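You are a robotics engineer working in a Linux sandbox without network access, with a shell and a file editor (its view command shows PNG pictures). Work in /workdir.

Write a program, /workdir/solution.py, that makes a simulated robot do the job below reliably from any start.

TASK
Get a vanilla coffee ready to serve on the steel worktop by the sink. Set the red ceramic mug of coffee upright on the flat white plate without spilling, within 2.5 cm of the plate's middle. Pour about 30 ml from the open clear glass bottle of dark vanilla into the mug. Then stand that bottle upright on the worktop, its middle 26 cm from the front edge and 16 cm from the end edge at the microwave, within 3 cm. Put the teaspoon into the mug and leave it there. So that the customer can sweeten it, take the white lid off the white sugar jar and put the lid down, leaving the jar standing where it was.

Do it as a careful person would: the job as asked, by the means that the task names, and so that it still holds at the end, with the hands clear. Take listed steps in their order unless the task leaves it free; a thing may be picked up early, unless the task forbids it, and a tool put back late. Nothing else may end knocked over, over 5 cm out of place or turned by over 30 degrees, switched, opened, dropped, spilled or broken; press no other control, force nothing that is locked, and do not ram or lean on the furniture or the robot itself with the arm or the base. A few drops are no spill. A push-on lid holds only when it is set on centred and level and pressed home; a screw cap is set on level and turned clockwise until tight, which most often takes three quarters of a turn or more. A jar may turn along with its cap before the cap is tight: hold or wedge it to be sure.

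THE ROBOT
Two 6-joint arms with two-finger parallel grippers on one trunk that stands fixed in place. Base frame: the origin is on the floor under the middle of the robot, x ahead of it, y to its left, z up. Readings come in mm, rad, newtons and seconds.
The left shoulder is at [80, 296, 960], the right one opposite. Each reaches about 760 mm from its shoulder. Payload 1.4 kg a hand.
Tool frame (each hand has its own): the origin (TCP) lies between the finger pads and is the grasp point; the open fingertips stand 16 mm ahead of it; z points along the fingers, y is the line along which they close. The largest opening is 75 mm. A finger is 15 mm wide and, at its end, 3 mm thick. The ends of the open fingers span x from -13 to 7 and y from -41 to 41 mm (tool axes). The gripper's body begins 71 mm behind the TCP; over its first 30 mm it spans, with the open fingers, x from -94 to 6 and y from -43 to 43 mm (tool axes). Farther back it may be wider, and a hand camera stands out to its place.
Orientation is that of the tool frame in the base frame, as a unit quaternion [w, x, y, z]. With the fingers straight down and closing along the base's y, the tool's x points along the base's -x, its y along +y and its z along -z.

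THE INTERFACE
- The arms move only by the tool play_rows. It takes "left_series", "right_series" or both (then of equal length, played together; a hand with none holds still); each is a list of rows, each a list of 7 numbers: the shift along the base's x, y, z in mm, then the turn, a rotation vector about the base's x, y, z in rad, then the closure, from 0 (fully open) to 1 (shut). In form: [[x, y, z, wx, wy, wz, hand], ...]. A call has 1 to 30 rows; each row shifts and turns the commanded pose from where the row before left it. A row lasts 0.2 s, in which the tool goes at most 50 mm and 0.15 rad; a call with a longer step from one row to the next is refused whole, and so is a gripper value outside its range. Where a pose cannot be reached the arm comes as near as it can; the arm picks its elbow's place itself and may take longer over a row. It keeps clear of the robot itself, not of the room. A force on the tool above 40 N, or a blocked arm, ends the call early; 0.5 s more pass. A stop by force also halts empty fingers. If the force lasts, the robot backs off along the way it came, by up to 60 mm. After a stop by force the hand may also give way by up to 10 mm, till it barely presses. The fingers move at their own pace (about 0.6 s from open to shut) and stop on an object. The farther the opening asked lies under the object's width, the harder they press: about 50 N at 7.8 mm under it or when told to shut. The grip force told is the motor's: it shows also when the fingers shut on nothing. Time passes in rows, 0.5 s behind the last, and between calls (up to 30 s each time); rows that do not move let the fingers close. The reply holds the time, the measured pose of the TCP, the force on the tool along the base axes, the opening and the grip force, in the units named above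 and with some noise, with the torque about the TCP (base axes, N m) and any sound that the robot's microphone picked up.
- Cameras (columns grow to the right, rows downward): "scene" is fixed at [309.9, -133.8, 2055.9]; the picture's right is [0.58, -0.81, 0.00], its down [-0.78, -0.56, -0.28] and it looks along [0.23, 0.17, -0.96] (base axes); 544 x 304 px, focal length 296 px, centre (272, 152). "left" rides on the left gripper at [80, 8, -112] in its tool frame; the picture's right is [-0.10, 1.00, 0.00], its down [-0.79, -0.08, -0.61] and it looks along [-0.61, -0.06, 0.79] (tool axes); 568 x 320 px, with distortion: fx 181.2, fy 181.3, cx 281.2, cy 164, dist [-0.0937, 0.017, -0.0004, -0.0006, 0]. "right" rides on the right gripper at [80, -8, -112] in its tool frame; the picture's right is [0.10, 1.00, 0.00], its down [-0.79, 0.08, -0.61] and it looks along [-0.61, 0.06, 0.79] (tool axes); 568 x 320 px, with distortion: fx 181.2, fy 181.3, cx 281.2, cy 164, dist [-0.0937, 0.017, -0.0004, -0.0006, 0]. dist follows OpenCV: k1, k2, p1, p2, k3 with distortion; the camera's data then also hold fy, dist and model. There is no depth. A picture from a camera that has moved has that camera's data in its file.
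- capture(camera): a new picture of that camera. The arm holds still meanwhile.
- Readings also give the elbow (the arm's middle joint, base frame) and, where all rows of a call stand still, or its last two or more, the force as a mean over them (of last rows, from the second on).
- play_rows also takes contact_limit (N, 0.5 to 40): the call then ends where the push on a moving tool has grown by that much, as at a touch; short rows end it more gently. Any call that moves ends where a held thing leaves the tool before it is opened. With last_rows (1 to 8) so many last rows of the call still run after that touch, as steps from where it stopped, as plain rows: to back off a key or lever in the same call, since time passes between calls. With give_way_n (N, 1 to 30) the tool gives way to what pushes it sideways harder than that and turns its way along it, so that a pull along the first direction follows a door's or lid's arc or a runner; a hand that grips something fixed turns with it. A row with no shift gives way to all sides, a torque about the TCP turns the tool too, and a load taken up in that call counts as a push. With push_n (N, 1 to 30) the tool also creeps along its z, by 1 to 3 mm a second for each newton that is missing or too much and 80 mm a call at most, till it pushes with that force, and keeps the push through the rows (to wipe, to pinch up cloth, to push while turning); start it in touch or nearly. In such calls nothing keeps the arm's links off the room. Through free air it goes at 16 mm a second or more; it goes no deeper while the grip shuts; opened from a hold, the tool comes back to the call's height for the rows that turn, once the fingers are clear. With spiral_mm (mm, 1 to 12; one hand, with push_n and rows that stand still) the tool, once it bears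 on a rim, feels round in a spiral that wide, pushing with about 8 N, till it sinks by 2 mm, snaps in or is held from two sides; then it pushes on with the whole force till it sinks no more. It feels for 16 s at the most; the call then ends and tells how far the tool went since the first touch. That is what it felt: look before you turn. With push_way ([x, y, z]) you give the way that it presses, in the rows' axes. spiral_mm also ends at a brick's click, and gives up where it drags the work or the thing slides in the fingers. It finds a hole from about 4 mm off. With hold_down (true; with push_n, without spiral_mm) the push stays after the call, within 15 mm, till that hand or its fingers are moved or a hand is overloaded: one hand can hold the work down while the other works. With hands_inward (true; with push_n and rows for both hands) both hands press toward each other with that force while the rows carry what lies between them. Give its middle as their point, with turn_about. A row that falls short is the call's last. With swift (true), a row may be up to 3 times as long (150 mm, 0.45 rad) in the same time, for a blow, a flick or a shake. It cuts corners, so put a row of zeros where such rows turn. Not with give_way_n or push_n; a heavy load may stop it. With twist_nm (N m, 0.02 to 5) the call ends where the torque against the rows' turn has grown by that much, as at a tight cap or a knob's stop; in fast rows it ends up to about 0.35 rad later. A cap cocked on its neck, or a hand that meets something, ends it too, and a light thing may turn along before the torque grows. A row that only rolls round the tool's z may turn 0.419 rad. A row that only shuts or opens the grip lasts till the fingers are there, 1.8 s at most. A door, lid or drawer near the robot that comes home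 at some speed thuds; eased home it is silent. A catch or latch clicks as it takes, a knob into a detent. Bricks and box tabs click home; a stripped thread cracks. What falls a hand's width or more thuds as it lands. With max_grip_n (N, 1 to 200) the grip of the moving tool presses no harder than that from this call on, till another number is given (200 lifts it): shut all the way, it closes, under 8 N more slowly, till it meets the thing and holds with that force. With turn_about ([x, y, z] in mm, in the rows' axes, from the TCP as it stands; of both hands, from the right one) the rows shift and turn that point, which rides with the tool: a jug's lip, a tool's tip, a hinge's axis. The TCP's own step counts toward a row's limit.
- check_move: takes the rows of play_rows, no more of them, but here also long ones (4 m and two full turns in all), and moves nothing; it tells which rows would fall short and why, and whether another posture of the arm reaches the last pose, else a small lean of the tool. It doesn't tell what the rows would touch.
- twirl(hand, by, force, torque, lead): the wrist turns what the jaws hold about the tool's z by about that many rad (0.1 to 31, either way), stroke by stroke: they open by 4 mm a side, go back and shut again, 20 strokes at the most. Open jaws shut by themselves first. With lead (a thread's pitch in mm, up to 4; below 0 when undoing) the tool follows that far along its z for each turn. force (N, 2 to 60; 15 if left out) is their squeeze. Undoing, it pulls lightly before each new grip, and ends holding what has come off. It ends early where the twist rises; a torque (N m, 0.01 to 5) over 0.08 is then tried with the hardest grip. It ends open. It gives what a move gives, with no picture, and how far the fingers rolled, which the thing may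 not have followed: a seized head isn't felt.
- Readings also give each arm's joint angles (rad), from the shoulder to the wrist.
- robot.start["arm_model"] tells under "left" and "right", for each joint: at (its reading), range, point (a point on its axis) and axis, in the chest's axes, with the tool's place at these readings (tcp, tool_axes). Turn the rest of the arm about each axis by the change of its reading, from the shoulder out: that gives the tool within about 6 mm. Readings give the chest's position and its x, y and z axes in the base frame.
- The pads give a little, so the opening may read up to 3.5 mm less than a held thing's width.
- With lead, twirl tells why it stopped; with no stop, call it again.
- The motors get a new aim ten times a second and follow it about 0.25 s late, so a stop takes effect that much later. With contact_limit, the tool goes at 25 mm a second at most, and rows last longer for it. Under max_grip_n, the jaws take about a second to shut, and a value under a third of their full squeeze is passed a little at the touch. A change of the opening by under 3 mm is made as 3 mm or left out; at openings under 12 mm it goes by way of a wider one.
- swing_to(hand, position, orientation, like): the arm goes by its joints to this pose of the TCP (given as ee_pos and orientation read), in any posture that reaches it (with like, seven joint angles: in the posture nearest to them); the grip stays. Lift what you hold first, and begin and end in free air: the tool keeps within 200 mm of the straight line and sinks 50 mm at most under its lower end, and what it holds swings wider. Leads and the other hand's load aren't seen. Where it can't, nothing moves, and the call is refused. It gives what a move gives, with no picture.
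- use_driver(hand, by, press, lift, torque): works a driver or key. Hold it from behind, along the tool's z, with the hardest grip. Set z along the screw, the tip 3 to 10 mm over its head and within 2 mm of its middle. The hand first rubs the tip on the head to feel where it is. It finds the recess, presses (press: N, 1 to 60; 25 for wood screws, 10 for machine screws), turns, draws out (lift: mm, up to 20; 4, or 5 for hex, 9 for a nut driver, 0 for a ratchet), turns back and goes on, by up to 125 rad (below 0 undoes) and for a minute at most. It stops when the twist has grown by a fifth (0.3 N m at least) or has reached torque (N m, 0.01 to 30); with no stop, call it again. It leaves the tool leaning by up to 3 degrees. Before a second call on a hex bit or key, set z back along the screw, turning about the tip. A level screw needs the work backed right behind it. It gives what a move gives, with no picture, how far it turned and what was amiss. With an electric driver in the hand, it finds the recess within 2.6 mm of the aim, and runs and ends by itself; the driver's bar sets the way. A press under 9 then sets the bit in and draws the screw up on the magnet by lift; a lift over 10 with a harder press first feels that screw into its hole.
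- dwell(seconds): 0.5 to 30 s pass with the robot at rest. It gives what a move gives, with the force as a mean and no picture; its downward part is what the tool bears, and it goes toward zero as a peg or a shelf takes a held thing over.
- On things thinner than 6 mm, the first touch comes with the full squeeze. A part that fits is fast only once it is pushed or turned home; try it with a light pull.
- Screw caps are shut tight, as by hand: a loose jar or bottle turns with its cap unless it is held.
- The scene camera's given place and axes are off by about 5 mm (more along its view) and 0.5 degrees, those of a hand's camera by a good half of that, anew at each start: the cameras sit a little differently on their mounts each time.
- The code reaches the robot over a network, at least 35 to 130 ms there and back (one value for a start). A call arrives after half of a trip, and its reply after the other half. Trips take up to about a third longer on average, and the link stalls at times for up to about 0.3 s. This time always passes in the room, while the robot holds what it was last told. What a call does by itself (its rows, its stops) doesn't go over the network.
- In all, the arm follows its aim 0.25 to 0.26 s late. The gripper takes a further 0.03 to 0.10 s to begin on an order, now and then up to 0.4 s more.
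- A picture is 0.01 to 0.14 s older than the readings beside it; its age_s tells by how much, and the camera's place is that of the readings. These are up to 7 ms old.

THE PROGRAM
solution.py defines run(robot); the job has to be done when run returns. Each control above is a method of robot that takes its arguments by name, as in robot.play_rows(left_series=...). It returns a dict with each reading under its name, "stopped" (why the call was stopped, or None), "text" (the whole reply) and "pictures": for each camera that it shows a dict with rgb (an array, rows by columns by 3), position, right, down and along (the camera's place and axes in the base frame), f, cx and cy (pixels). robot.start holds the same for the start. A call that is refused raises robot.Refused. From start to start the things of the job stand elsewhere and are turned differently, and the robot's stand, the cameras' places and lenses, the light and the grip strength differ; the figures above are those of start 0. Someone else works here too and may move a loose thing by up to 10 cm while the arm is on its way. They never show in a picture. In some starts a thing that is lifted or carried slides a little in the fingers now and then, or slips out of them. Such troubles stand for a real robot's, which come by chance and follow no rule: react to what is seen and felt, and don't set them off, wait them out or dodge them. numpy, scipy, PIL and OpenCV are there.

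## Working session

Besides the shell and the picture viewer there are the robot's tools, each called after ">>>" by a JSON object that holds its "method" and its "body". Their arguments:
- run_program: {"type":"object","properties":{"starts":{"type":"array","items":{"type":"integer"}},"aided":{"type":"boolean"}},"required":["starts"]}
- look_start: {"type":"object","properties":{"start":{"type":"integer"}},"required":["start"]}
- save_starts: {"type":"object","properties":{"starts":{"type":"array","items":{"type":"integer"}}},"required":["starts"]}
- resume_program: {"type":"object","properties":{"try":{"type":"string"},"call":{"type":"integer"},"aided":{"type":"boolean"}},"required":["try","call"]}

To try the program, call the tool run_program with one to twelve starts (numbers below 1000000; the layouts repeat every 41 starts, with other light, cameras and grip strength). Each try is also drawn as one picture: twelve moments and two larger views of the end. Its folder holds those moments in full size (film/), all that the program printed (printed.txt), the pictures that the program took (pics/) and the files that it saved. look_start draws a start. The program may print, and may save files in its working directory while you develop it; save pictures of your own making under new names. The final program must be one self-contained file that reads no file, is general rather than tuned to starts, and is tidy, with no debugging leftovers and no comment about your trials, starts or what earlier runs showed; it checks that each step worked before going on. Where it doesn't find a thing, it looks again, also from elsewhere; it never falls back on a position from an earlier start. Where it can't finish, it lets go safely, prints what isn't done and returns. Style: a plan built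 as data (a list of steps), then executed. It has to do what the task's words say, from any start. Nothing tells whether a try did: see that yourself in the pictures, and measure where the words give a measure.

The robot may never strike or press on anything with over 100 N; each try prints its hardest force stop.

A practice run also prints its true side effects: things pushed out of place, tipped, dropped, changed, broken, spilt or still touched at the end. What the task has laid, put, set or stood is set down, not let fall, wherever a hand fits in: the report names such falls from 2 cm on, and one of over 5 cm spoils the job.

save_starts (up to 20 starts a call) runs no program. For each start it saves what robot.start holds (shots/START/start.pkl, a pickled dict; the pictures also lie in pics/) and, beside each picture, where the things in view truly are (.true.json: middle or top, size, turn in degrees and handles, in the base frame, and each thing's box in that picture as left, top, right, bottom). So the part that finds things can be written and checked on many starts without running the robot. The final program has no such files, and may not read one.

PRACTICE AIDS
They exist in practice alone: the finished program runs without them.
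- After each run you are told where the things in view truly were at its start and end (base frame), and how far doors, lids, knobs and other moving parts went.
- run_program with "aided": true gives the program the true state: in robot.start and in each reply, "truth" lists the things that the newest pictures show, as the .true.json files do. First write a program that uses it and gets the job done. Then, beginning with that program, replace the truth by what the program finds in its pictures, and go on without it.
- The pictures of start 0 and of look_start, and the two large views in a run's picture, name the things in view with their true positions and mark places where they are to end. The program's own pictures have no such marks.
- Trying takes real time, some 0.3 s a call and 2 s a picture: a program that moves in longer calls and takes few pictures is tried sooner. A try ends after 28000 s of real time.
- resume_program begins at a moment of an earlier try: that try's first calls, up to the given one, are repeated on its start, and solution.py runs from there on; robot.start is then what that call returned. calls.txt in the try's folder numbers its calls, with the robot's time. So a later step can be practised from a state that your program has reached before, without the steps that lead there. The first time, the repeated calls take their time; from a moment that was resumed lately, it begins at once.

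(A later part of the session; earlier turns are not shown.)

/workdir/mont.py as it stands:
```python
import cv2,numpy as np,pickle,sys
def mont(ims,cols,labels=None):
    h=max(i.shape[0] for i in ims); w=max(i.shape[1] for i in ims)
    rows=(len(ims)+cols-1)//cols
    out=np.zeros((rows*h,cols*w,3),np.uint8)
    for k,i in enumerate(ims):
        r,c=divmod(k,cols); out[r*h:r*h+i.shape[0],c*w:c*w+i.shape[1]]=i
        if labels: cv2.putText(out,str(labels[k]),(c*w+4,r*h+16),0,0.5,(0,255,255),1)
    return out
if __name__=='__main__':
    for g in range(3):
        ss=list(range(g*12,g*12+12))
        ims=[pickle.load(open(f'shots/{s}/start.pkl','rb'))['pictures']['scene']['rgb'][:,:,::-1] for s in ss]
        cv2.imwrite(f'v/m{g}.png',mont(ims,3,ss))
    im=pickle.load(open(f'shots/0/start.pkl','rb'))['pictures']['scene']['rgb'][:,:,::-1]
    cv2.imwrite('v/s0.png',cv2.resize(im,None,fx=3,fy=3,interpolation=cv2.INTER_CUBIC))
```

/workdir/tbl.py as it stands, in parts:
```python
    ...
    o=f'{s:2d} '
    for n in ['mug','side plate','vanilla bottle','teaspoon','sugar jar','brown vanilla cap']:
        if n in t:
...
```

View /workdir/v/m0.png

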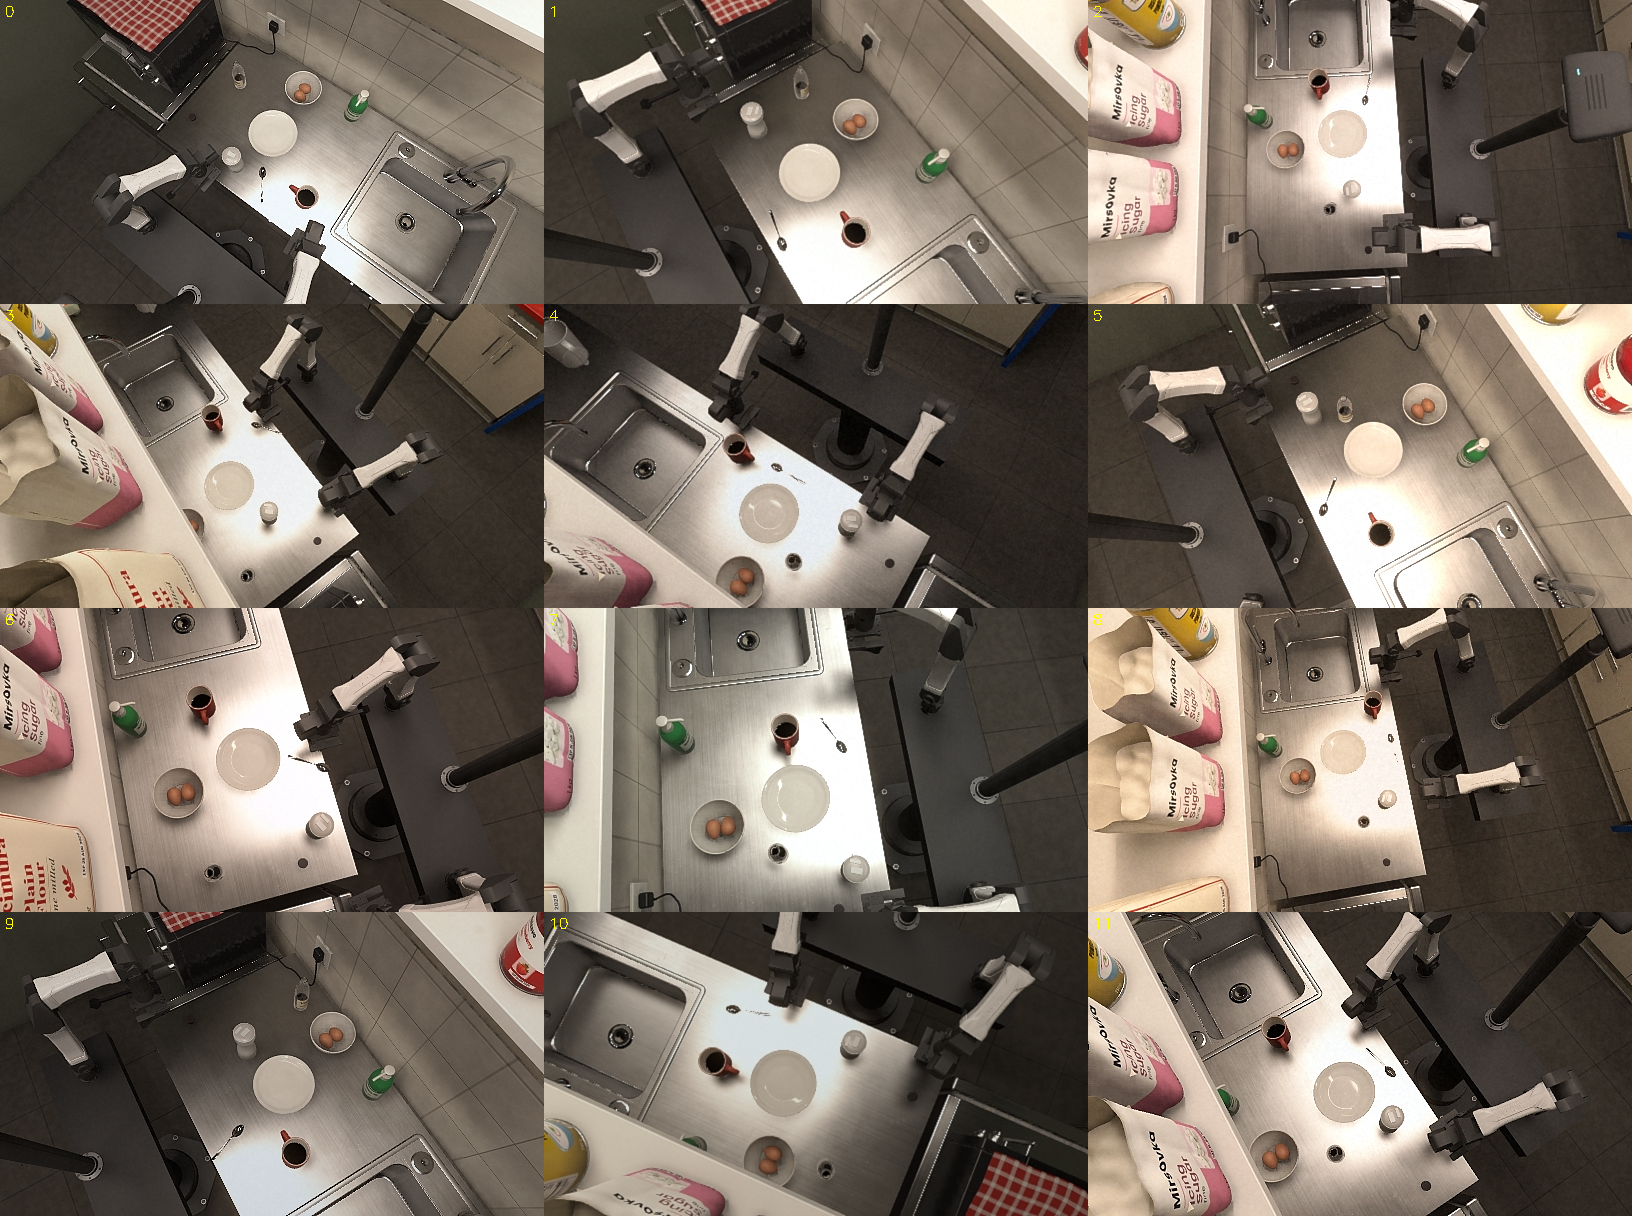

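View /workdir/v/s0.png

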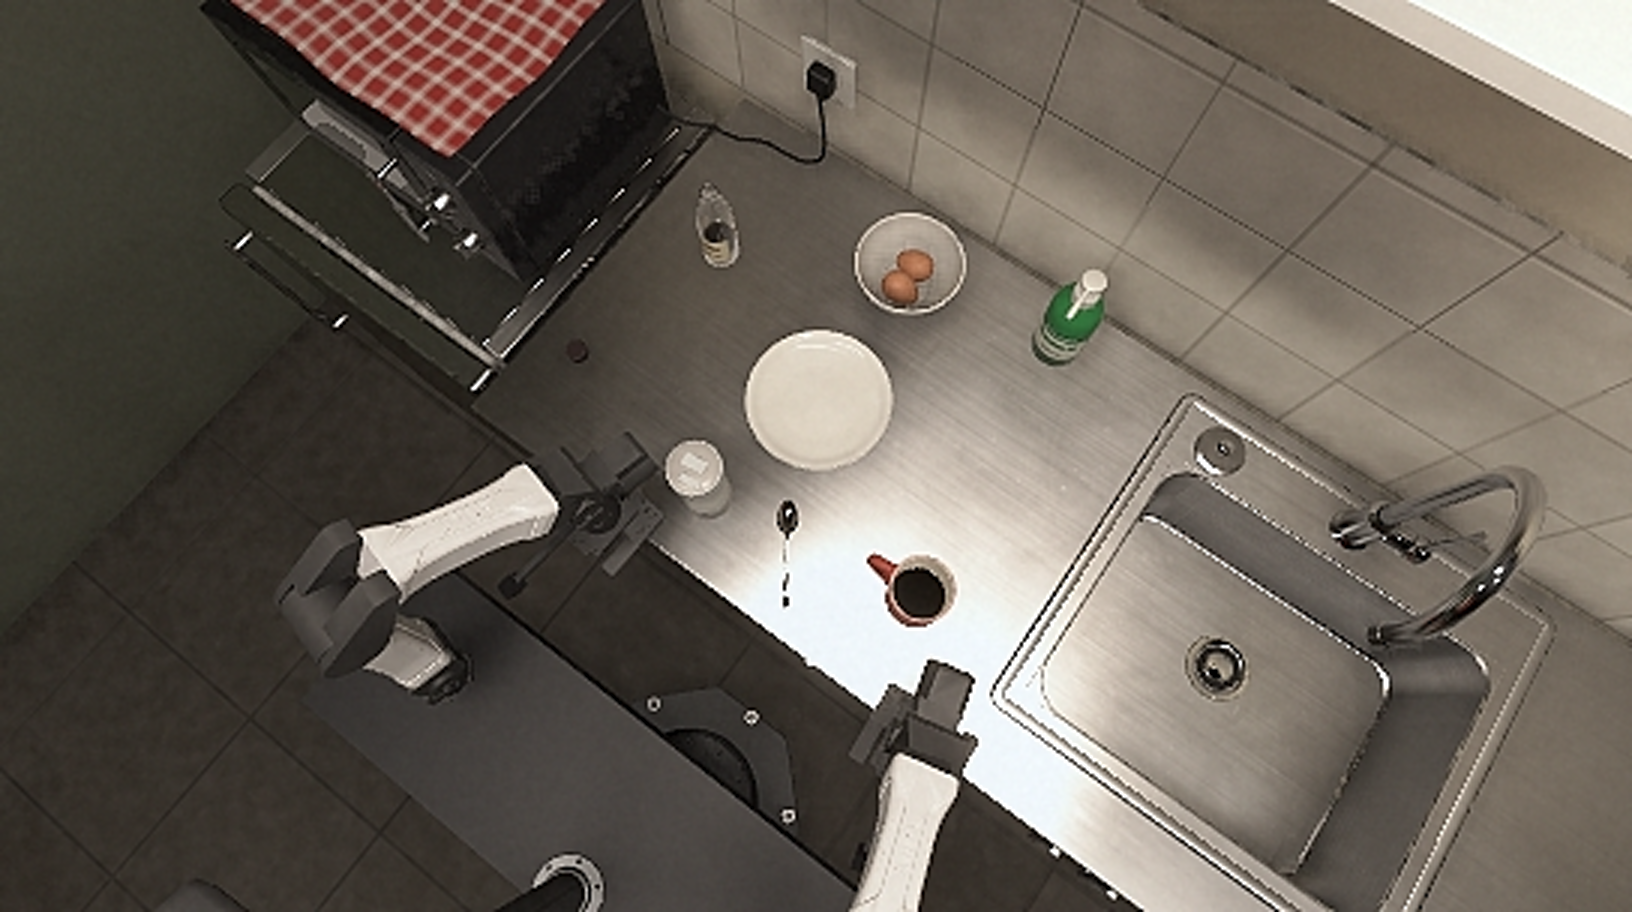

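View /workdir/v/m1.png

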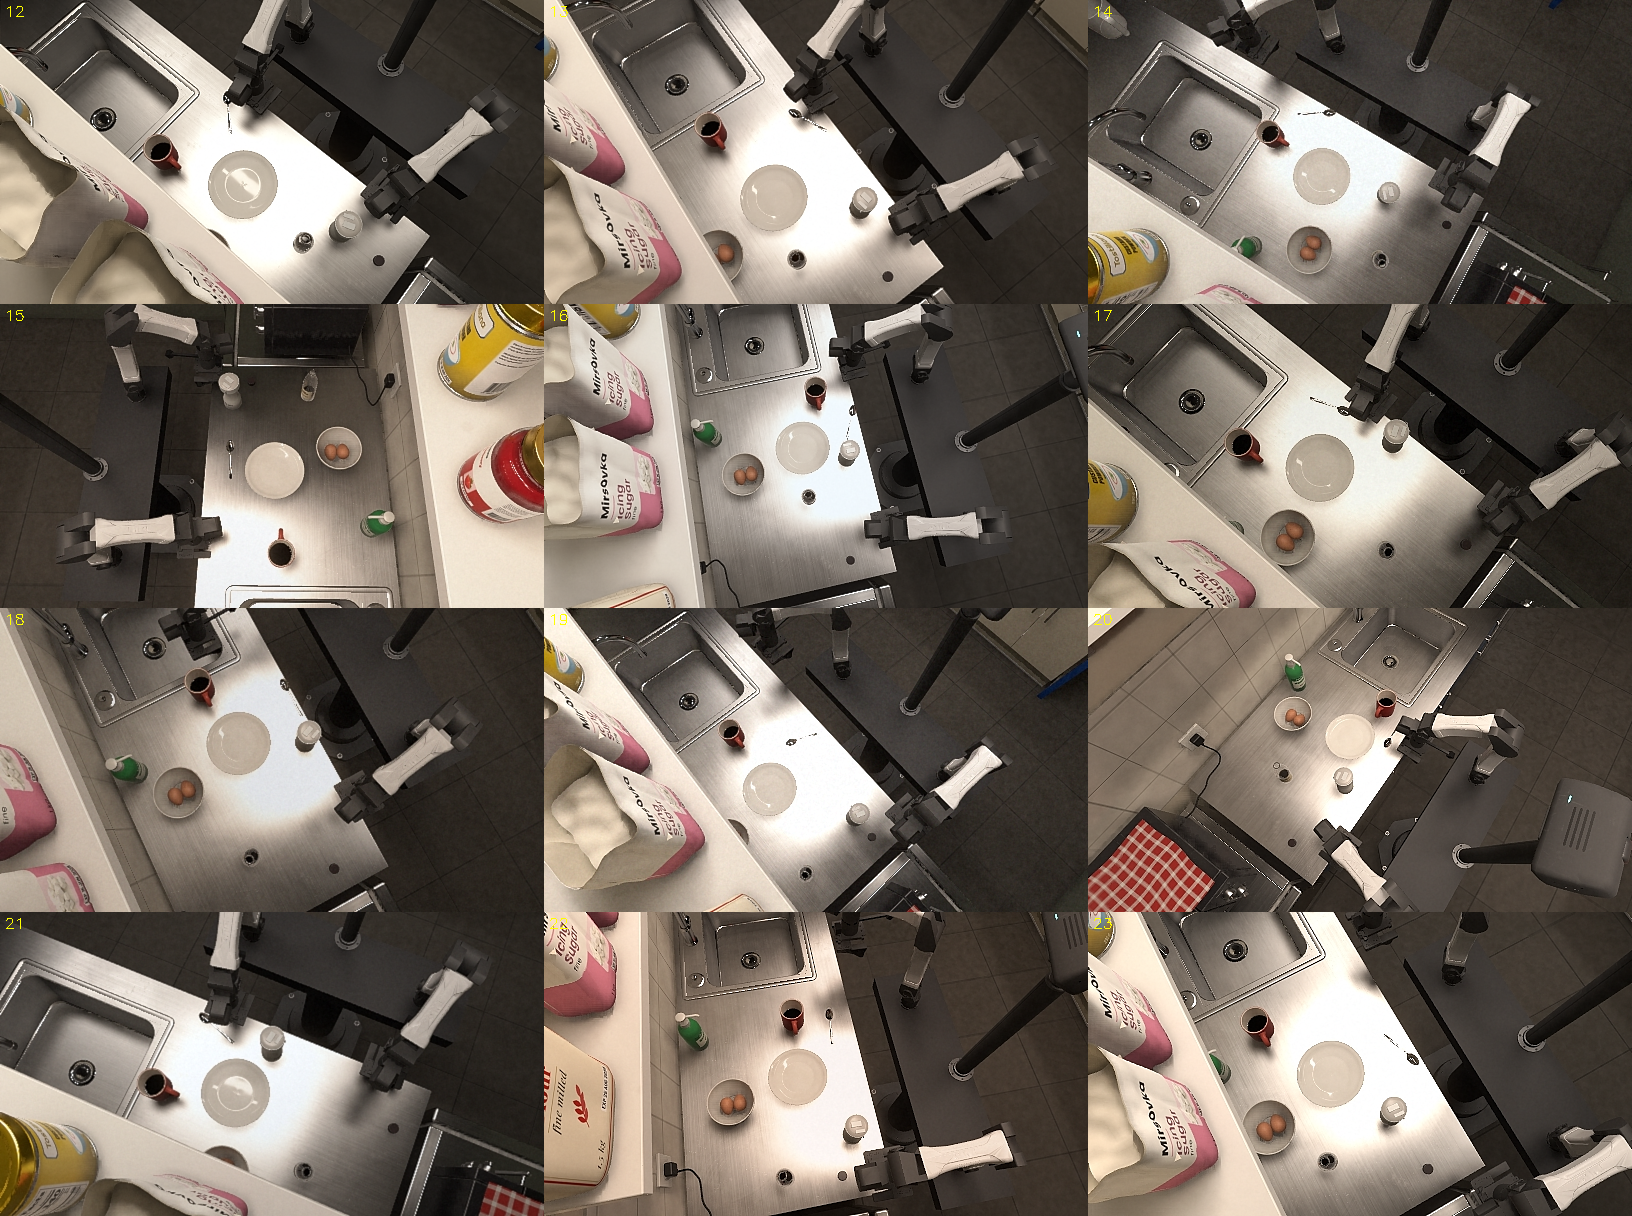

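View /workdir/v/m2.png

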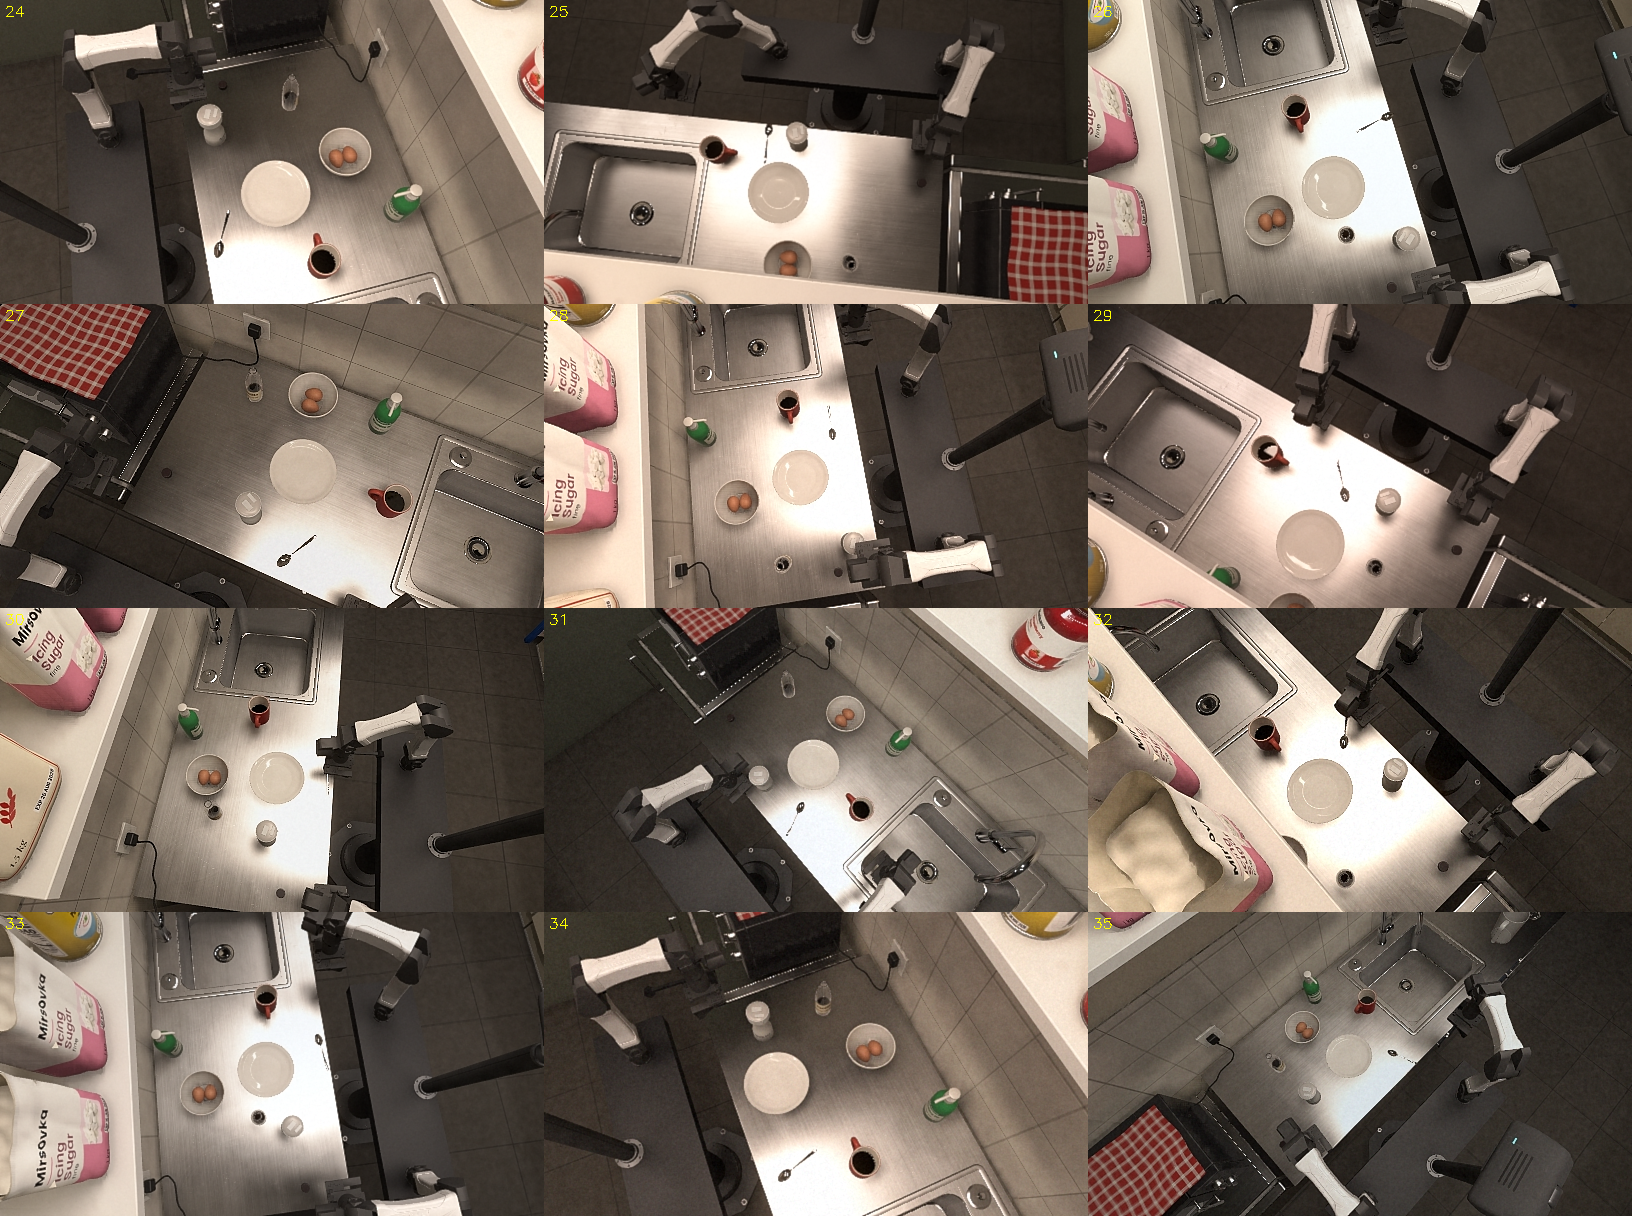

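>>> {"method": "look_start", "body": {"start": 1}}

```text
time: 0.0
left_ee_pos: [305.2, 302.6, 1033.0]
left_orientation: [-0.001, 0.0, 1.0, 0.003]
left_contact_force: [-0.4, 0.8, -0.4]
left_ft_torque: [0.02, -0.05, 0.0]
left_opening: 75.0
left_finger_force: 0.1
left_joint angles: [-0.005, 0.084, 0.0, 1.527, 1.532, 1.578, -0.005]
left_elbow: [101.8, 300.0, 1222.9]
right_ee_pos: [238.0, -462.1, 1034.2]
right_orientation: [0.003, 0.003, 1.0, -0.002]
right_contact_force: [0.5, 0.2, -0.5]
right_ft_torque: [-0.02, 0.03, -0.03]
right_opening: 75.0
right_finger_force: 0.1
right_joint angles: [-0.634, 0.023, 0.0, 1.585, 1.527, 1.569, -0.627]
right_elbow: [80.8, -315.0, 1224.0]
chest position: [-0.1, 0.1, 960.0]
chest axes: [[1.0, 0.0, 0.0], [0.0, 1.0, 0.0], [0.0, 0.0, 1.0]]
pictures: runs/004_start1/pics/000_scene.png, runs/004_start1/pics/000_right.png, runs/004_start1/pics/000_left.png
```

```bash
cd /workdir; cat > util.py <<'E'
import cv2,numpy as np,pickle,json
from mont import mont
def load(s):
    d=pickle.load(open(f'/workdir/shots/{s}/start.pkl','rb'))
    t={x['name']:x for x in json.load(open(f'/workdir/shots/{s}/pics/000_scene.true.json'))['things']}
    return d,t
def proj(p,P):
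    P=np.asarray(P,float)-p['position']
    x=P@np.asarray(p['right']);y=P@np.asarray(p['down']);z=P@np.asarray(p['along'])
    x=x/z;y=y/z
    if 'dist' in p:
        k1,k2,p1,p2,k3=p['dist'];r2=x*x+y*y;g=1+k1*r2+k2*r2*r2+k3*r2**3
        x,y=x*g+2*p1*x*y+p2*(r2+2*x*x),y*g+p1*(r2+2*y*y)+2*p2*x*y
    return np.stack([p['f']*x+p['cx'],p.get('fy',p['f'])*y+p['cy']],-1)
def ortho(p,x0,x1,y0,y1,z,res):
    xs=np.arange(x1,x0,-res);ys=np.arange(y1,y0,-res)
    X,Y=np.meshgrid(xs,ys,indexing='ij')
    uv=proj(p,np.stack([X,Y,np.full_like(X,z)],-1)).astype(np.float32)
    return cv2.remap(p['rgb'],uv[...,0],uv[...,1],cv2.INTER_LINEAR)
E
cat > o1.py <<'E'
from util import *
ims=[]
for s in range(60):
    d,t=load(s);c=t['brown vanilla cap']['centre']
    ims.append(ortho(d['pictures']['scene'],c[0]-300.,c[0]+600.,c[1]-1400.,c[1]+400.,910,1.25))
ims=np.array(ims)
m=np.zeros(ims.shape[1:],np.uint8)
for r in range(0,ims.shape[1],60):
    a=ims[:,r:r+60].astype(np.float32);a[a.sum(-1)==0]=np.nan
    m[r:r+60]=np.nan_to_num(np.nanmedian(a,0))
m=m[:,:,::-1].copy()
for x in range(-300,601,100):
    r=int((600-x)/1.25);cv2.line(m,(0,r),(15,r),(0,255,255));cv2.putText(m,str(x),(16,r+4),0,.4,(0,255,255))
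for y in range(-1400,401,100):
    c=int((400-y)/1.25);cv2.line(m,(c,0),(c,15),(0,255,255));cv2.putText(m,str(y),(c-10,28),0,.4,(0,255,255))
cv2.imwrite('v/med.png',m)
E
python3 o1.py 2>/dev/null
```

```text
(no output)
```

View /workdir/v/med.png

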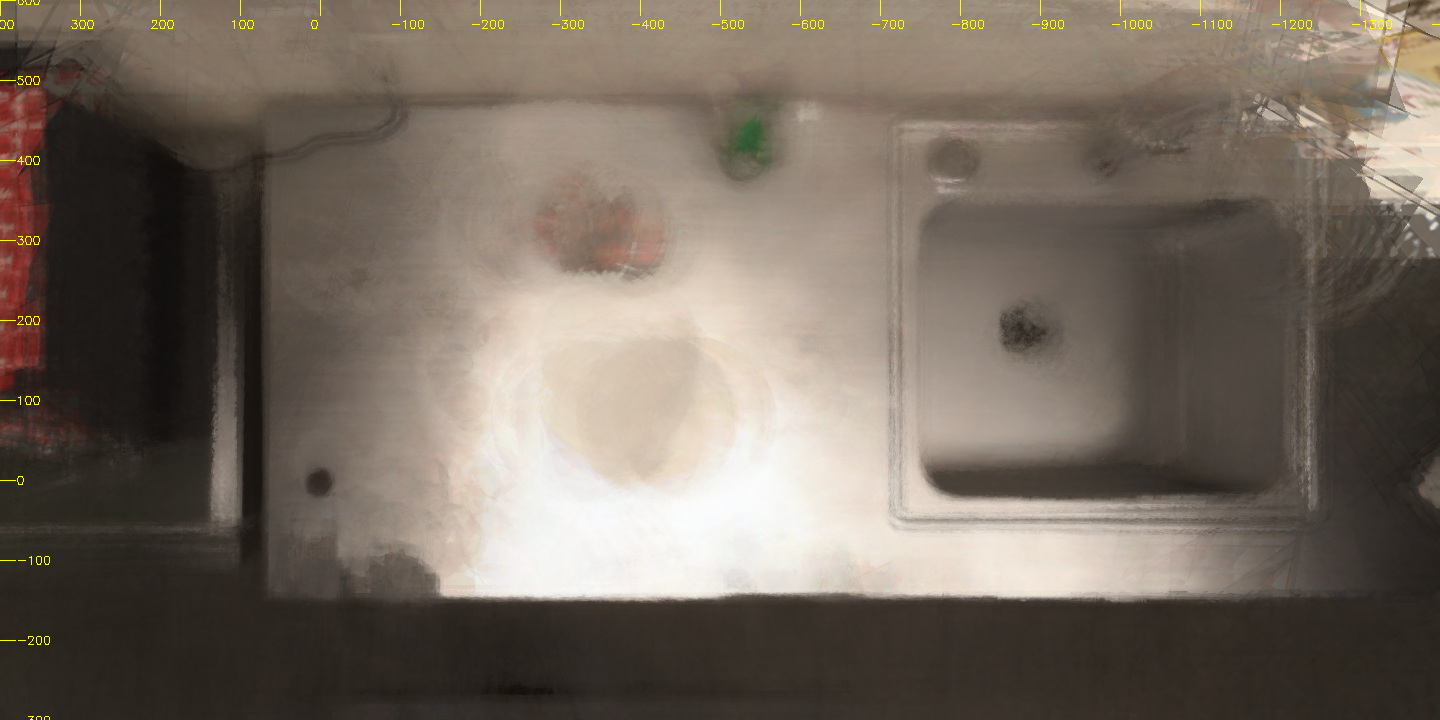

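View /workdir/runs/004_start1/pics/000_left.png

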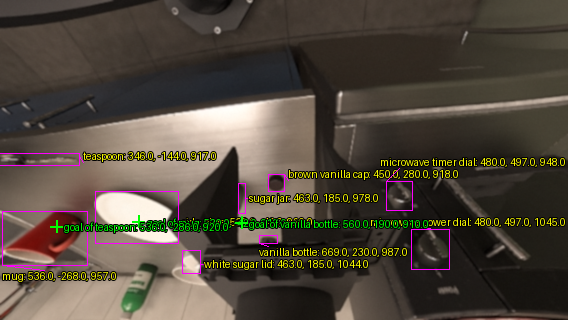

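```bash
cd /workdir; cat > k0.py <<'E'
from util import *
from scipy.spatial.transform import Rotation as Ro
np.set_printoptions(precision=3,suppress=True)
for s in (0,1,4):
  d,t=load(s)
  for h in ('left','right'):
    m=d['arm_model'][h]
    at=np.array(m['at']);pts=np.array(m['point']);ax=np.array(m['axis'])
    # bring to q=(0,0,0,pi/2,0,pi/2,0)
    q=np.array([0,0,0,np.pi/2,0,np.pi/2,0])
    R=np.eye(3);p=np.zeros(3);P=[];A=[]
    for i in range(7):
        P.append(R@pts[i]+p);A.append(R@ax[i])
        if i==2: continue
        a=ax[i]/np.linalg.norm(ax[i]);r=Ro.from_rotvec(a*(q[i]-at[i])).as_matrix()
        p=p+R@(pts[i]-r@pts[i]);R=R@r
    print(s,h,np.array(P).round(1).tolist(),np.array(A).round(3).tolist(),R@m['tcp']+p,(R@np.array(m['tool_axes']).T).round(3).tolist())
    print(m['range'])
E
python3 k0.py
```

```text
0 left [[60.0, 300.0, -40.9], [80.0, 300.0, 0.0], [80.0, 300.0, 0.0], [80.0, 300.0, 264.0], [325.0, 300.0, 324.0], [399.0, 300.0, 363.5], [434.3, 299.9, 324.0]] [[0.0, 0.0, -1.0], [0.0, 1.0, 0.0], [0.0, 0.0, 0.0], [0.0, 1.0, 0.0], [0.0, 1.0, -0.0], [-0.0, 0.0, 1.0], [-1.0, 0.0, -0.0]] [565.337 299.972 279.988] [[0.0, 0.0, 1.0], [-0.0, 1.0, -0.0], [-1.0, -0.0, 0.0]]
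[[-2.58309, 3.01942], [-1.53589, 2.05949], [0.0, 0.0], [0.03491, 3.05433], [-1.53589, 1.53589], [0.03491, 3.10669], [-2.05949, 2.05949]]
0 right [[60.0, -300.0, -40.9], [80.0, -300.0, 0.0], [80.0, -300.0, 0.0], [80.0, -299.9, 264.0], [325.0, -300.0, 324.0], [399.1, -300.0, 363.4], [434.3, -300.0, 324.0]] [[0.0, 0.0, 1.0], [-0.0, 1.0, 0.0], [0.0, 0.0, 0.0], [-0.0, 1.0, 0.0], [-0.0, 1.0, 0.0], [-0.0, -0.0, -1.0], [1.0, 0.0, -0.0]] [ 565.306 -299.956  279.938] [[-0.0, -0.0, 1.0], [0.0, 1.0, 0.0], [-1.0, 0.0, -0.0]]
[[-2.58309, 3.01942], [-1.53589, 2.05949], [0.0, 0.0], [0.03491, 3.05433], [-1.53589, 1.53589], [0.03491, 3.10669], [-2.05949, 2.05949]]
1 left [[60.0, 300.0, -40.9], [80.0, 300.0, 0.0], [80.0, 300.0, 0.0], [80.0, 300.0, 264.0], [325.0, 300.0, 324.0], [399.0, 300.0, 363.4], [434.3, 300.0, 324.0]] [[0.0, 0.0, -1.0], [-0.0, 1.0, 0.0], [0.0, 0.0, 0.0], [-0.0, 1.0, 0.0], [-0.0, 1.0, 0.0], [0.0, 0.0, 1.0], [-1.0, -0.0, 0.0]] [565.372 300.068 279.895] [[-0.0, -0.0, 1.0], [0.0, 1.0, 0.0], [-1.0, 0.0, -0.0]]
[[-2.58309, 3.01942], [-1.53589, 2.05949], [0.0, 0.0], [0.03491, 3.05433], [-1.53589, 1.53589], [0.03491, 3.10669], [-2.05949, 2.05949]]
1 right [[60.0, -300.0, -40.9], [80.0, -300.0, 0.0], [80.0, -300.0, 0.0], [80.0, -299.9, 264.0], [325.0, -300.0, 324.0], [399.1, -299.9, 363.5], [434.3, -300.0, 324.0]] [[0.0, 0.0, 1.0], [-0.0, 1.0, 0.0], [0.0, 0.0, 0.0], [-0.0, 1.0, 0.0], [-0.0, 1.0, 0.0], [0.0, 0.0, -1.0], [1.0, 0.0, 0.0]] [ 565.355 -300.017  280.014] [[0.0, -0.0, 1.0], [0.0, 1.0, 0.0], [-1.0, 0.0, 0.0]]
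[[-2.58309, 3.01942], [-1.53589, 2.05949], [0.0, 0.0], [0.03491, 3.05433], [-1.53589, 1.53589], [0.03491, 3.10669], [-2.05949, 2.05949]]
4 left [[60.0, 300.0, -40.9], [80.0, 300.0, 0.0], [80.0, 300.0, 0.0], [80.0, 300.0, 264.0], [325.0, 300.0, 324.0], [398.9, 300.0, 363.6], [434.3, 300.0, 324.0]] [[0.0, 0.0, -1.0], [-0.0, 1.0, 0.0], [0.0, 0.0, 0.0], [-0.0, 1.0, -0.0], [-0.0, 1.0, -0.0], [0.0, 0.0, 1.0], [-1.0, -0.0, 0.0]] [565.292 300.057 280.042] [[0.0, -0.0, 1.0], [0.0, 1.0, 0.0], [-1.0, 0.0, -0.0]]
[[-2.58309, 3.01942], [-1.53589, 2.05949], [0.0, 0.0], [0.03491, 3.05433], [-1.53589, 1.53589], [0.03491, 3.10669], [-2.05949, 2.05949]]
4 right [[60.0, -300.0, -40.9], [80.0, -300.0, 0.0], [80.0, -300.0, 0.0], [80.0, -300.0, 264.0], [325.1, -300.0, 324.0], [399.0, -300.0, 363.5], [434.3, -300.0, 324.0]] [[0.0, 0.0, 1.0], [0.0, 1.0, 0.0], [0.0, 0.0, 0.0], [0.0, 1.0, 0.0], [0.0, 1.0, 0.0], [0.0, -0.0, -1.0], [1.0, -0.0, 0.0]] [ 565.351 -300.002  279.976] [[0.0, -0.0, 1.0], [0.0, 1.0, -0.0], [-1.0, 0.0, 0.0]]
[[-2.58309, 3.01942], [-1.53589, 2.05949], [0.0, 0.0], [0.03491, 3.05433], [-1.53589, 1.53589], [0.03491, 3.10669], [-2.05949, 2.05949]]
```

```bash
cd /workdir; cat > kin.py <<'E'
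import numpy as np
from scipy.spatial.transform import Rotation as Ro
def rot(v): return Ro.from_rotvec(np.asarray(v,float)).as_matrix()
def rz(a): return rot([0,0,a])
def ry(a): return rot([0,a,0])
def rx(a): return rot([a,0,0])
LO=np.array([-2.58,-1.536,0.035,-1.536,-1.536,-2.059]);HI=np.array([2.58,2.059,3.054,1.536,1.536,2.059])
R0=np.array([[0,0,1.],[0,1,0],[-1,0,0]])
def tool(yaw,pitch,roll=0):
    "deg; pitch 0 level, 90 down; camera below/behind at roll 0"
    y,p,r=np.radians([yaw,pitch,roll])
    return rz(y)@ry(p)@rx(r)@R0
def ik(h,p,R):
    base=np.array([60,300 if h=='left' else -300,960.])
    W=p-R@np.array([44,0,166.3])-base
    a=np.arctan2(W[1],W[0]);r=np.hypot(W[0],W[1])-20
    M=rz(-a)@R@R0.T   # = ry(psi) rz(b) rx(c)
    b=np.arcsin(np.clip(M[1,0],-1,1));psi=np.arctan2(-M[2,0],M[0,0]);c=np.arctan2(-M[1,2],M[1,1])
    rr=r-74*np.cos(psi);zz=W[2]+74*np.sin(psi)
    L1=264;L2=np.hypot(245,60);d=np.hypot(rr,zz)
    if d>=L1+L2: return None
    q2=np.arctan2(rr,zz)-np.arccos((L1*L1+d*d-L2*L2)/(2*L1*d))
    phi=np.arctan2(-(zz-L1*np.cos(q2)),rr-L1*np.sin(q2))+np.arctan2(60,245)
    return np.array([a,q2,phi-q2+np.pi/2,psi-phi,b,c])
def margin(h,p,R):
    q=ik(h,np.asarray(p,float),R)
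    if q is None: return -1
    return min((q-LO).min(),(HI-q).min())
if __name__=='__main__':
    np.set_printoptions(precision=3,suppress=True,linewidth=200)
    print(ik('left',np.array([299.1,245.9,884.5]),tool(0,90)))
    for pitch in (100,90,75,60,45,30,0):
        print('pitch',pitch)
        for z in (920,980,1050,1100,1150,1200,1250,1300,1400):
            ok=[r for r in range(50,900,5) if margin('left',[60+r,300,z],tool(0,pitch))>0.03]
            print('  z',z,(ok[0],ok[-1]) if ok else None,end=';')
        print()
E
python3 kin.py
```

```text
[-0.189  0.134  2.071  0.937  0.    -0.189]
pitch 100
  z 920 (50, 370);  z 980 (100, 275);  z 1050 None;  z 1100 None;  z 1150 None;  z 1200 None;  z 1250 None;  z 1300 None;  z 1400 None;
pitch 90
  z 920 (50, 435);  z 980 (75, 375);  z 1050 None;  z 1100 None;  z 1150 None;  z 1200 None;  z 1250 None;  z 1300 None;  z 1400 None;
pitch 75
  z 920 (50, 510);  z 980 (60, 480);  z 1050 (135, 400);  z 1100 None;  z 1150 None;  z 1200 None;  z 1250 None;  z 1300 None;  z 1400 None;
pitch 60
  z 920 (50, 580);  z 980 (50, 550);  z 1050 (85, 505);  z 1100 (135, 455);  z 1150 (240, 350);  z 1200 None;  z 1250 None;  z 1300 None;  z 1400 None;
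pitch 45
  z 920 (105, 645);  z 980 (90, 625);  z 1050 (90, 585);  z 1100 (90, 545);  z 1150 (115, 495);  z 1200 (185, 420);  z 1250 None;  z 1300 None;  z 1400 None;
pitch 30
  z 920 (175, 705);  z 980 (140, 690);  z 1050 (125, 655);  z 1100 (125, 625);  z 1150 (125, 585);  z 1200 (125, 530);  z 1250 (135, 460);  z 1300 (255, 330);  z 1400 None;
pitch 0
  z 920 (440, 775);  z 980 (330, 770);  z 1050 (225, 755);  z 1100 (190, 740);  z 1150 (170, 720);  z 1200 (170, 690);  z 1250 (170, 650);  z 1300 (170, 605);  z 1400 (170, 435);/workdir/kin.py:22: RuntimeWarning: invalid value encountered in arccos
  q2=np.arctan2(rr,zz)-np.arccos((L1*L1+d*d-L2*L2)/(2*L1*d))
```

```bash
cd /workdir; cat > base.py <<'E'
import pickle
def quat_R(q): return Ro.from_quat([q[1],q[2],q[3],q[0]]).as_matrix()
def logv(R): return Ro.from_matrix(R).as_rotvec()
class X:
    def __init__(s,robot):
        s.r=robot;s.last=robot.start;s.log=[];s.truth={}
        s.note(robot.start)
        s.grip={h:1-robot.start[h+'_opening']/75 for h in('left','right')}
        s.cmd={h:s.pose(h) for h in('left','right')}
    def note(s,o):
        s.last=o if 'left_ee_pos' in o else s.last
        for t in o.get('truth',[]) or []: s.truth[t['name']]=t
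        return o
    def pose(s,h): return np.array(s.last[h+'_ee_pos']),quat_R(s.last[h+'_orientation'])
    def move(s,h,p=None,R=None,g=None,v=30,w=0.12,hold=0,**kw):
        p0,R0_=s.cmd[h]
        p=p0 if p is None else np.array(p,float);R=R0_ if R is None else R
        if g is not None: s.grip[h]=g
        rv=logv(R@R0_.T);n=int(max(1,np.ceil(np.linalg.norm(p-p0)/v),np.ceil(np.linalg.norm(rv)/w)))
        rows=[[*((p-p0)/n),*(rv/n),float(np.clip(s.grip[h],0,1))]]*n+[[0,0,0,0,0,0,float(np.clip(s.grip[h],0,1))]]*hold
        rows=[[float(x) for x in r] for r in rows]
        for i in range(0,len(rows),30):
            o=s.note(s.r.play_rows(**{h+'_series':rows[i:i+30]},**kw))
            if o['stopped']: break
        s.cmd[h]=(p,R)
        pm,Rm=s.pose(h)
        if o['stopped']: s.cmd[h]=(pm,Rm)
        print(h[0],'t%.1f'%o['time'],'to',p.round(0),'err',(pm-p).round(1),np.degrees(logv(Rm@R.T)).round(1),'F',o[h+'_contact_force'],'op',o[h+'_opening'],o[h+'_finger_force'],o['stopped'] or '')
        return o
    def cap(s,c,tag=''):
        o=s.r.capture(camera=c);s.note(o)
        s.log.append((tag,c,o));return o
    def save(s): pickle.dump(s.log,open('log.pkl','wb'))
E
cat > e1.py <<'E'
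def run(robot):
    x=X(robot);T=x.truth
    print(robot.start.get('truth'))
    o=x.move('left',[250,300,1100],tool(0,60));print(o['text'],list(o.keys()))
    x.move('right',[250,-300,1100],tool(0,60))
    o=x.cap('left','a');print(o['text'],list(o.keys()));x.cap('right','a');x.cap('scene','a')
    m=np.array(T['mug']['centre'])-[0,19,0]
    def look(h,tgt,yaw,pitch,d,tag):
        R=tool(yaw,pitch);p=np.array(tgt,float)-R[:,2]*d
        print(tag,margin(h,p,R));x.move(h,p,R);x.cap(h,tag)
    look('right',m+[0,0,50],20,60,80,'mug60')
    look('right',m+[0,0,30],20,35,110,'mug35')
    look('right',m+[-60,0,-10],20,35,70,'mug35low')
    x.move('right',[250,-300,1100],tool(0,60))
    j=np.array(T['white sugar lid']['centre'])
    look('left',j+[0,0,40],-20,55,60,'jar55')
    look('left',j+[0,0,0],-20,35,70,'jar35')
    look('left',j+[0,0,-50],-20,35,70,'jar35low')
    x.move('left',[350,330,1100],tool(0,35))
    b=np.array(T['vanilla bottle']['centre'])
    look('left',b+[0,0,10],5,25,130,'b25')
    look('left',b+[0,0,0],5,25,55,'b25n')
    x.save()
E
cat kin.py | sed '/^if __name__/,$d' > k_.py; cat k_.py base.py e1.py > solution.py
```

```text
(no output)
```

>>> {"method": "run_program", "body": {"starts": [0], "aided": true}}

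```text
start 0: the program ran to its end; ended at 22 s after 23 calls; force stops 0; side effects: none; picture: runs/005_start0/film.png
truly, at the start (base frame, mm): mug middle [494.0, -123.0, 957.0], turned 90.0 degrees; side plate middle [637.0, 115.0, 920.0], turned -99.0 degrees; vanilla bottle middle [742.0, 365.0, 987.0], turned -108.0 degrees; left back counter worktop top [662.0, 123.0, 910.0], turned -90.0 degrees; teaspoon middle [444.0, 26.0, 917.0], turned 35.0 degrees; sugar jar middle [445.0, 156.0, 978.0], turned -84.0 degrees; white sugar lid middle [445.0, 156.0, 1044.0], turned -84.0 degrees; brown vanilla cap middle [500.0, 430.0, 918.0], turned 90.0 degrees; back counter cupboard door middle [401.0, 178.0, 515.0], turned to 0.0 degrees (shut 0.0, open 94.0)
truly, at the end (base frame, mm): mug middle [494.0, -123.0, 957.0], turned 90.0 degrees; side plate middle [637.0, 115.0, 920.0], turned -99.0 degrees; vanilla bottle middle [742.0, 365.0, 987.0], turned -108.0 degrees; left back counter worktop top [662.0, 123.0, 910.0], turned -90.0 degrees; teaspoon middle [444.0, 26.0, 917.0], turned 35.0 degrees; sugar jar middle [445.0, 156.0, 978.0], turned -84.0 degrees; brown vanilla cap middle [500.0, 430.0, 918.0], turned 90.0 degrees; microwave cord middle [921.0, 421.0, 940.0]; microwave plug middle [962.0, 340.0, 1080.0], turned -90.0 degrees; egg middle [833.0, 117.0, 938.0], turned 142.0 degrees; cereal bowl middle [854.0, 120.0, 944.0], turned 90.0 degrees; white sugar lid middle [445.0, 156.0, 1044.0], turned -84.0 degrees; egg middle [874.0, 122.0, 938.0], turned -38.0 degrees; microwave power dial middle [530.0, 647.0, 1045.0], turned to 180.0 degrees (shut 0.0, open 180.0); microwave timer dial middle [530.0, 647.0, 948.0], turned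 to 0.0 degrees (shut 0.0, open 300.0)
truly, parts that move: back counter cupboard door turns from 0 (shut) to 94 (open) degrees: 0 at the start, 0 to 0 on the way, 0 at the end; microwave power dial turns from 0 (shut) to 180 (open) degrees: 180 at the start, 180 to 180 on the way, 180 at the end; washing-up liquid pump slides from 0 (shut) to 14 (open) mm: -0 at the start, -0 to -0 on the way, -0 at the end; microwave timer dial turns from 0 (shut) to 300 (open) degrees: 0 at the start, 0 to 0 on the way, 0 at the end
66, -0.002]
left_contact_force: [0.0, 1.0, -2.4]
left_ft_torque: [-0.06, -0.14, 0.0]
left_opening: 75.0
left_finger_force: 0.1
left_joint angles: [-0.002, -0.48, 0.0, 1.73, 1.372, 1.567, -0.002]
left_elbow: [-42.0, 300.1, 1194.1]
right_ee_pos: [299.8, -243.1, 884.3]
right_orientation: [0.003, -0.004, 1.0, -0.003]
right_contact_force: [0.3, 0.6, 0.5]
right_ft_torque: [0.0, 0.0, 0.02]
right_opening: 75.0
right_finger_force: 0.1
right_joint angles: [0.202, 0.133, 0.0, 2.072, 0.93, 1.578, 0.194]
right_elbow: [114.0, -289.0, 1221.9]
left joints allow a turn about the tool's z of: [2.269, -2.269]
chest position: [0.1, 0.0, 960.2]
chest axes: [[1.0, 0.0, 0.0], [0.0, 1.0, 0.0], [0.0, 0.0, 1.0]] ['stopped', 'text', 'time', 'left_ee_pos', 'left_orientation', 'left_contact_force', 'left_ft_torque', 'left_opening', 'left_finger_force', 'left_joint angles', 'left_elbow', 'right_ee_pos', 'right_orientation', 'right_contact_force', 'right_ft_torque', 'right_opening', 'right_finger_force', 'right_joint angles', 'right_elbow', "left joints allow a turn about the tool's z of", 'chest position', 'chest axes', 'truth', 'pictures']
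r t4.3 to [ 250. -300. 1100.] err [ 1.2 -1.2 -3. ] [-0.1  0.3  0.1] F [0.4, 0.5, -0.5] op 75.0 0.1 
taken ['stopped', 'text', 'taken', 'truth', 'pictures']
mug60 0.33360872706005495
r t6.9 to [ 456. -156. 1076.] err [-0.5 -3.6  1.5] [ 0.1 -0.7 -0.3] F [-8.4, -4.0, -7.5] op 75.0 0.1 
mug35 1.006669814661758
r t8.4 to [ 409. -173. 1050.] err [ 0.3 -1.3  0.3] [0.  0.4 0. ] F [4.7, 0.4, 4.0] op 75.0 0.2 
mug35low 0.7066477769908523
r t9.6 to [ 380. -162.  987.] err [-0.1 -0.4  0.7] [-0.3  0.4  0.1] F [3.8, 0.3, 4.1] op 75.0 0.1 
r t11.9 to [ 250. -300. 1100.] err [-0.2 -1.2 -2.2] [-0.1 -0.1  0.1] F [-1.9, 2.4, -5.1] op 75.0 0.1 
jar55 0.25376962741868425
l t14.1 to [ 413.  168. 1133.] err [-0.6  1.9 -0.8] [ 0.1 -0.2  0.5] F [-5.7, 2.9, -7.8] op 75.0 0.1 
jar35 0.9728053218756104
l t15.4 to [ 391.  176. 1084.] err [ 1.6  0.1 -0.3] [-0.3  0.4 -0.2] F [3.9, 0.0, 3.8] op 75.0 0.1 
jar35low 0.8941998396997382
l t16.5 to [ 391.  176. 1034.] err [ 2.  -0.3 -2. ] [-0.1  0.4 -0.1] F [4.6, -0.8, 3.8] op 75.0 0.1 
l t18.4 to [ 350.  330. 1100.] err [ 1.   1.  -3.6] [ 0.1  0.3 -0.1] F [0.0, -2.7, -4.8] op 75.0 0.1 
b25 1.3893408095496171
l t21.0 to [ 625.  355. 1052.] err [-4.1  0.5 -1.1] [ 0.2  0.4 -0.4] F [-9.0, -0.9, -2.4] op 75.0 0.1 
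b25n 1.1638556670943847
l t22.3 to [ 692.  361. 1010.] err [-5.2  0.3  0.2] [ 0.2  0.4 -0.4] F [-10.2, -0.7, -2.7] op 75.0 0.1
```

```bash
cd /workdir; ls runs/005_start0 runs/005_start0/pics; cat runs/005_start0/calls.txt | head -8 | cut -c1-200; cat > showlog.py <<'E'
import sys,pickle,cv2,numpy as np
from mont import mont
L=pickle.load(open(sys.argv[1]+'/log.pkl','rb'))
idx=eval(sys.argv[2]) if len(sys.argv)>2 else range(len(L))
sc=float(sys.argv[3]) if len(sys.argv)>3 else 1
cols=int(sys.argv[4]) if len(sys.argv)>4 else 3
ims=[];lab=[]
for i in idx:
    tag,c,o=L[i]
    im=o['pictures'][c]['rgb'][:,:,::-1]
    if c!='scene': im=im[::-1,::-1]
    ims.append(cv2.resize(im,None,fx=sc,fy=sc,interpolation=cv2.INTER_CUBIC));lab.append(f'{i} {tag} {c}')
cv2.imwrite('v/a.png',mont(ims,cols,lab))
E
python3 showlog.py runs/005_start0 "[0,1,3,4,5,6,7,8,9,10]" 1 3
```

```text
runs/005_start0:
calls.txt
film
film.png
log.pkl
pics
printed.txt
solution.py

runs/005_start0/pics:
000_left.json
000_left.png
000_right.json
000_right.png
000_scene.json
000_scene.png
003_left.json
003_left.png
004_right.json
004_right.png
005_scene.json
005_scene.png
007_right.json
007_right.png
009_right.json
009_right.png
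012_right.json
012_right.png
015_left.json
015_left.png
018_left.json
018_left.png
020_left.json
020_left.png
024_left.json
024_left.png
026_left.json
026_left.png
1 2.2 s play_rows
2 4.3 s play_rows
3 4.4 s capture
4 4.5 s capture
5 4.5 s capture
6 6.9 s play_rows
7 7.0 s capture
8 8.4 s play_rows
```

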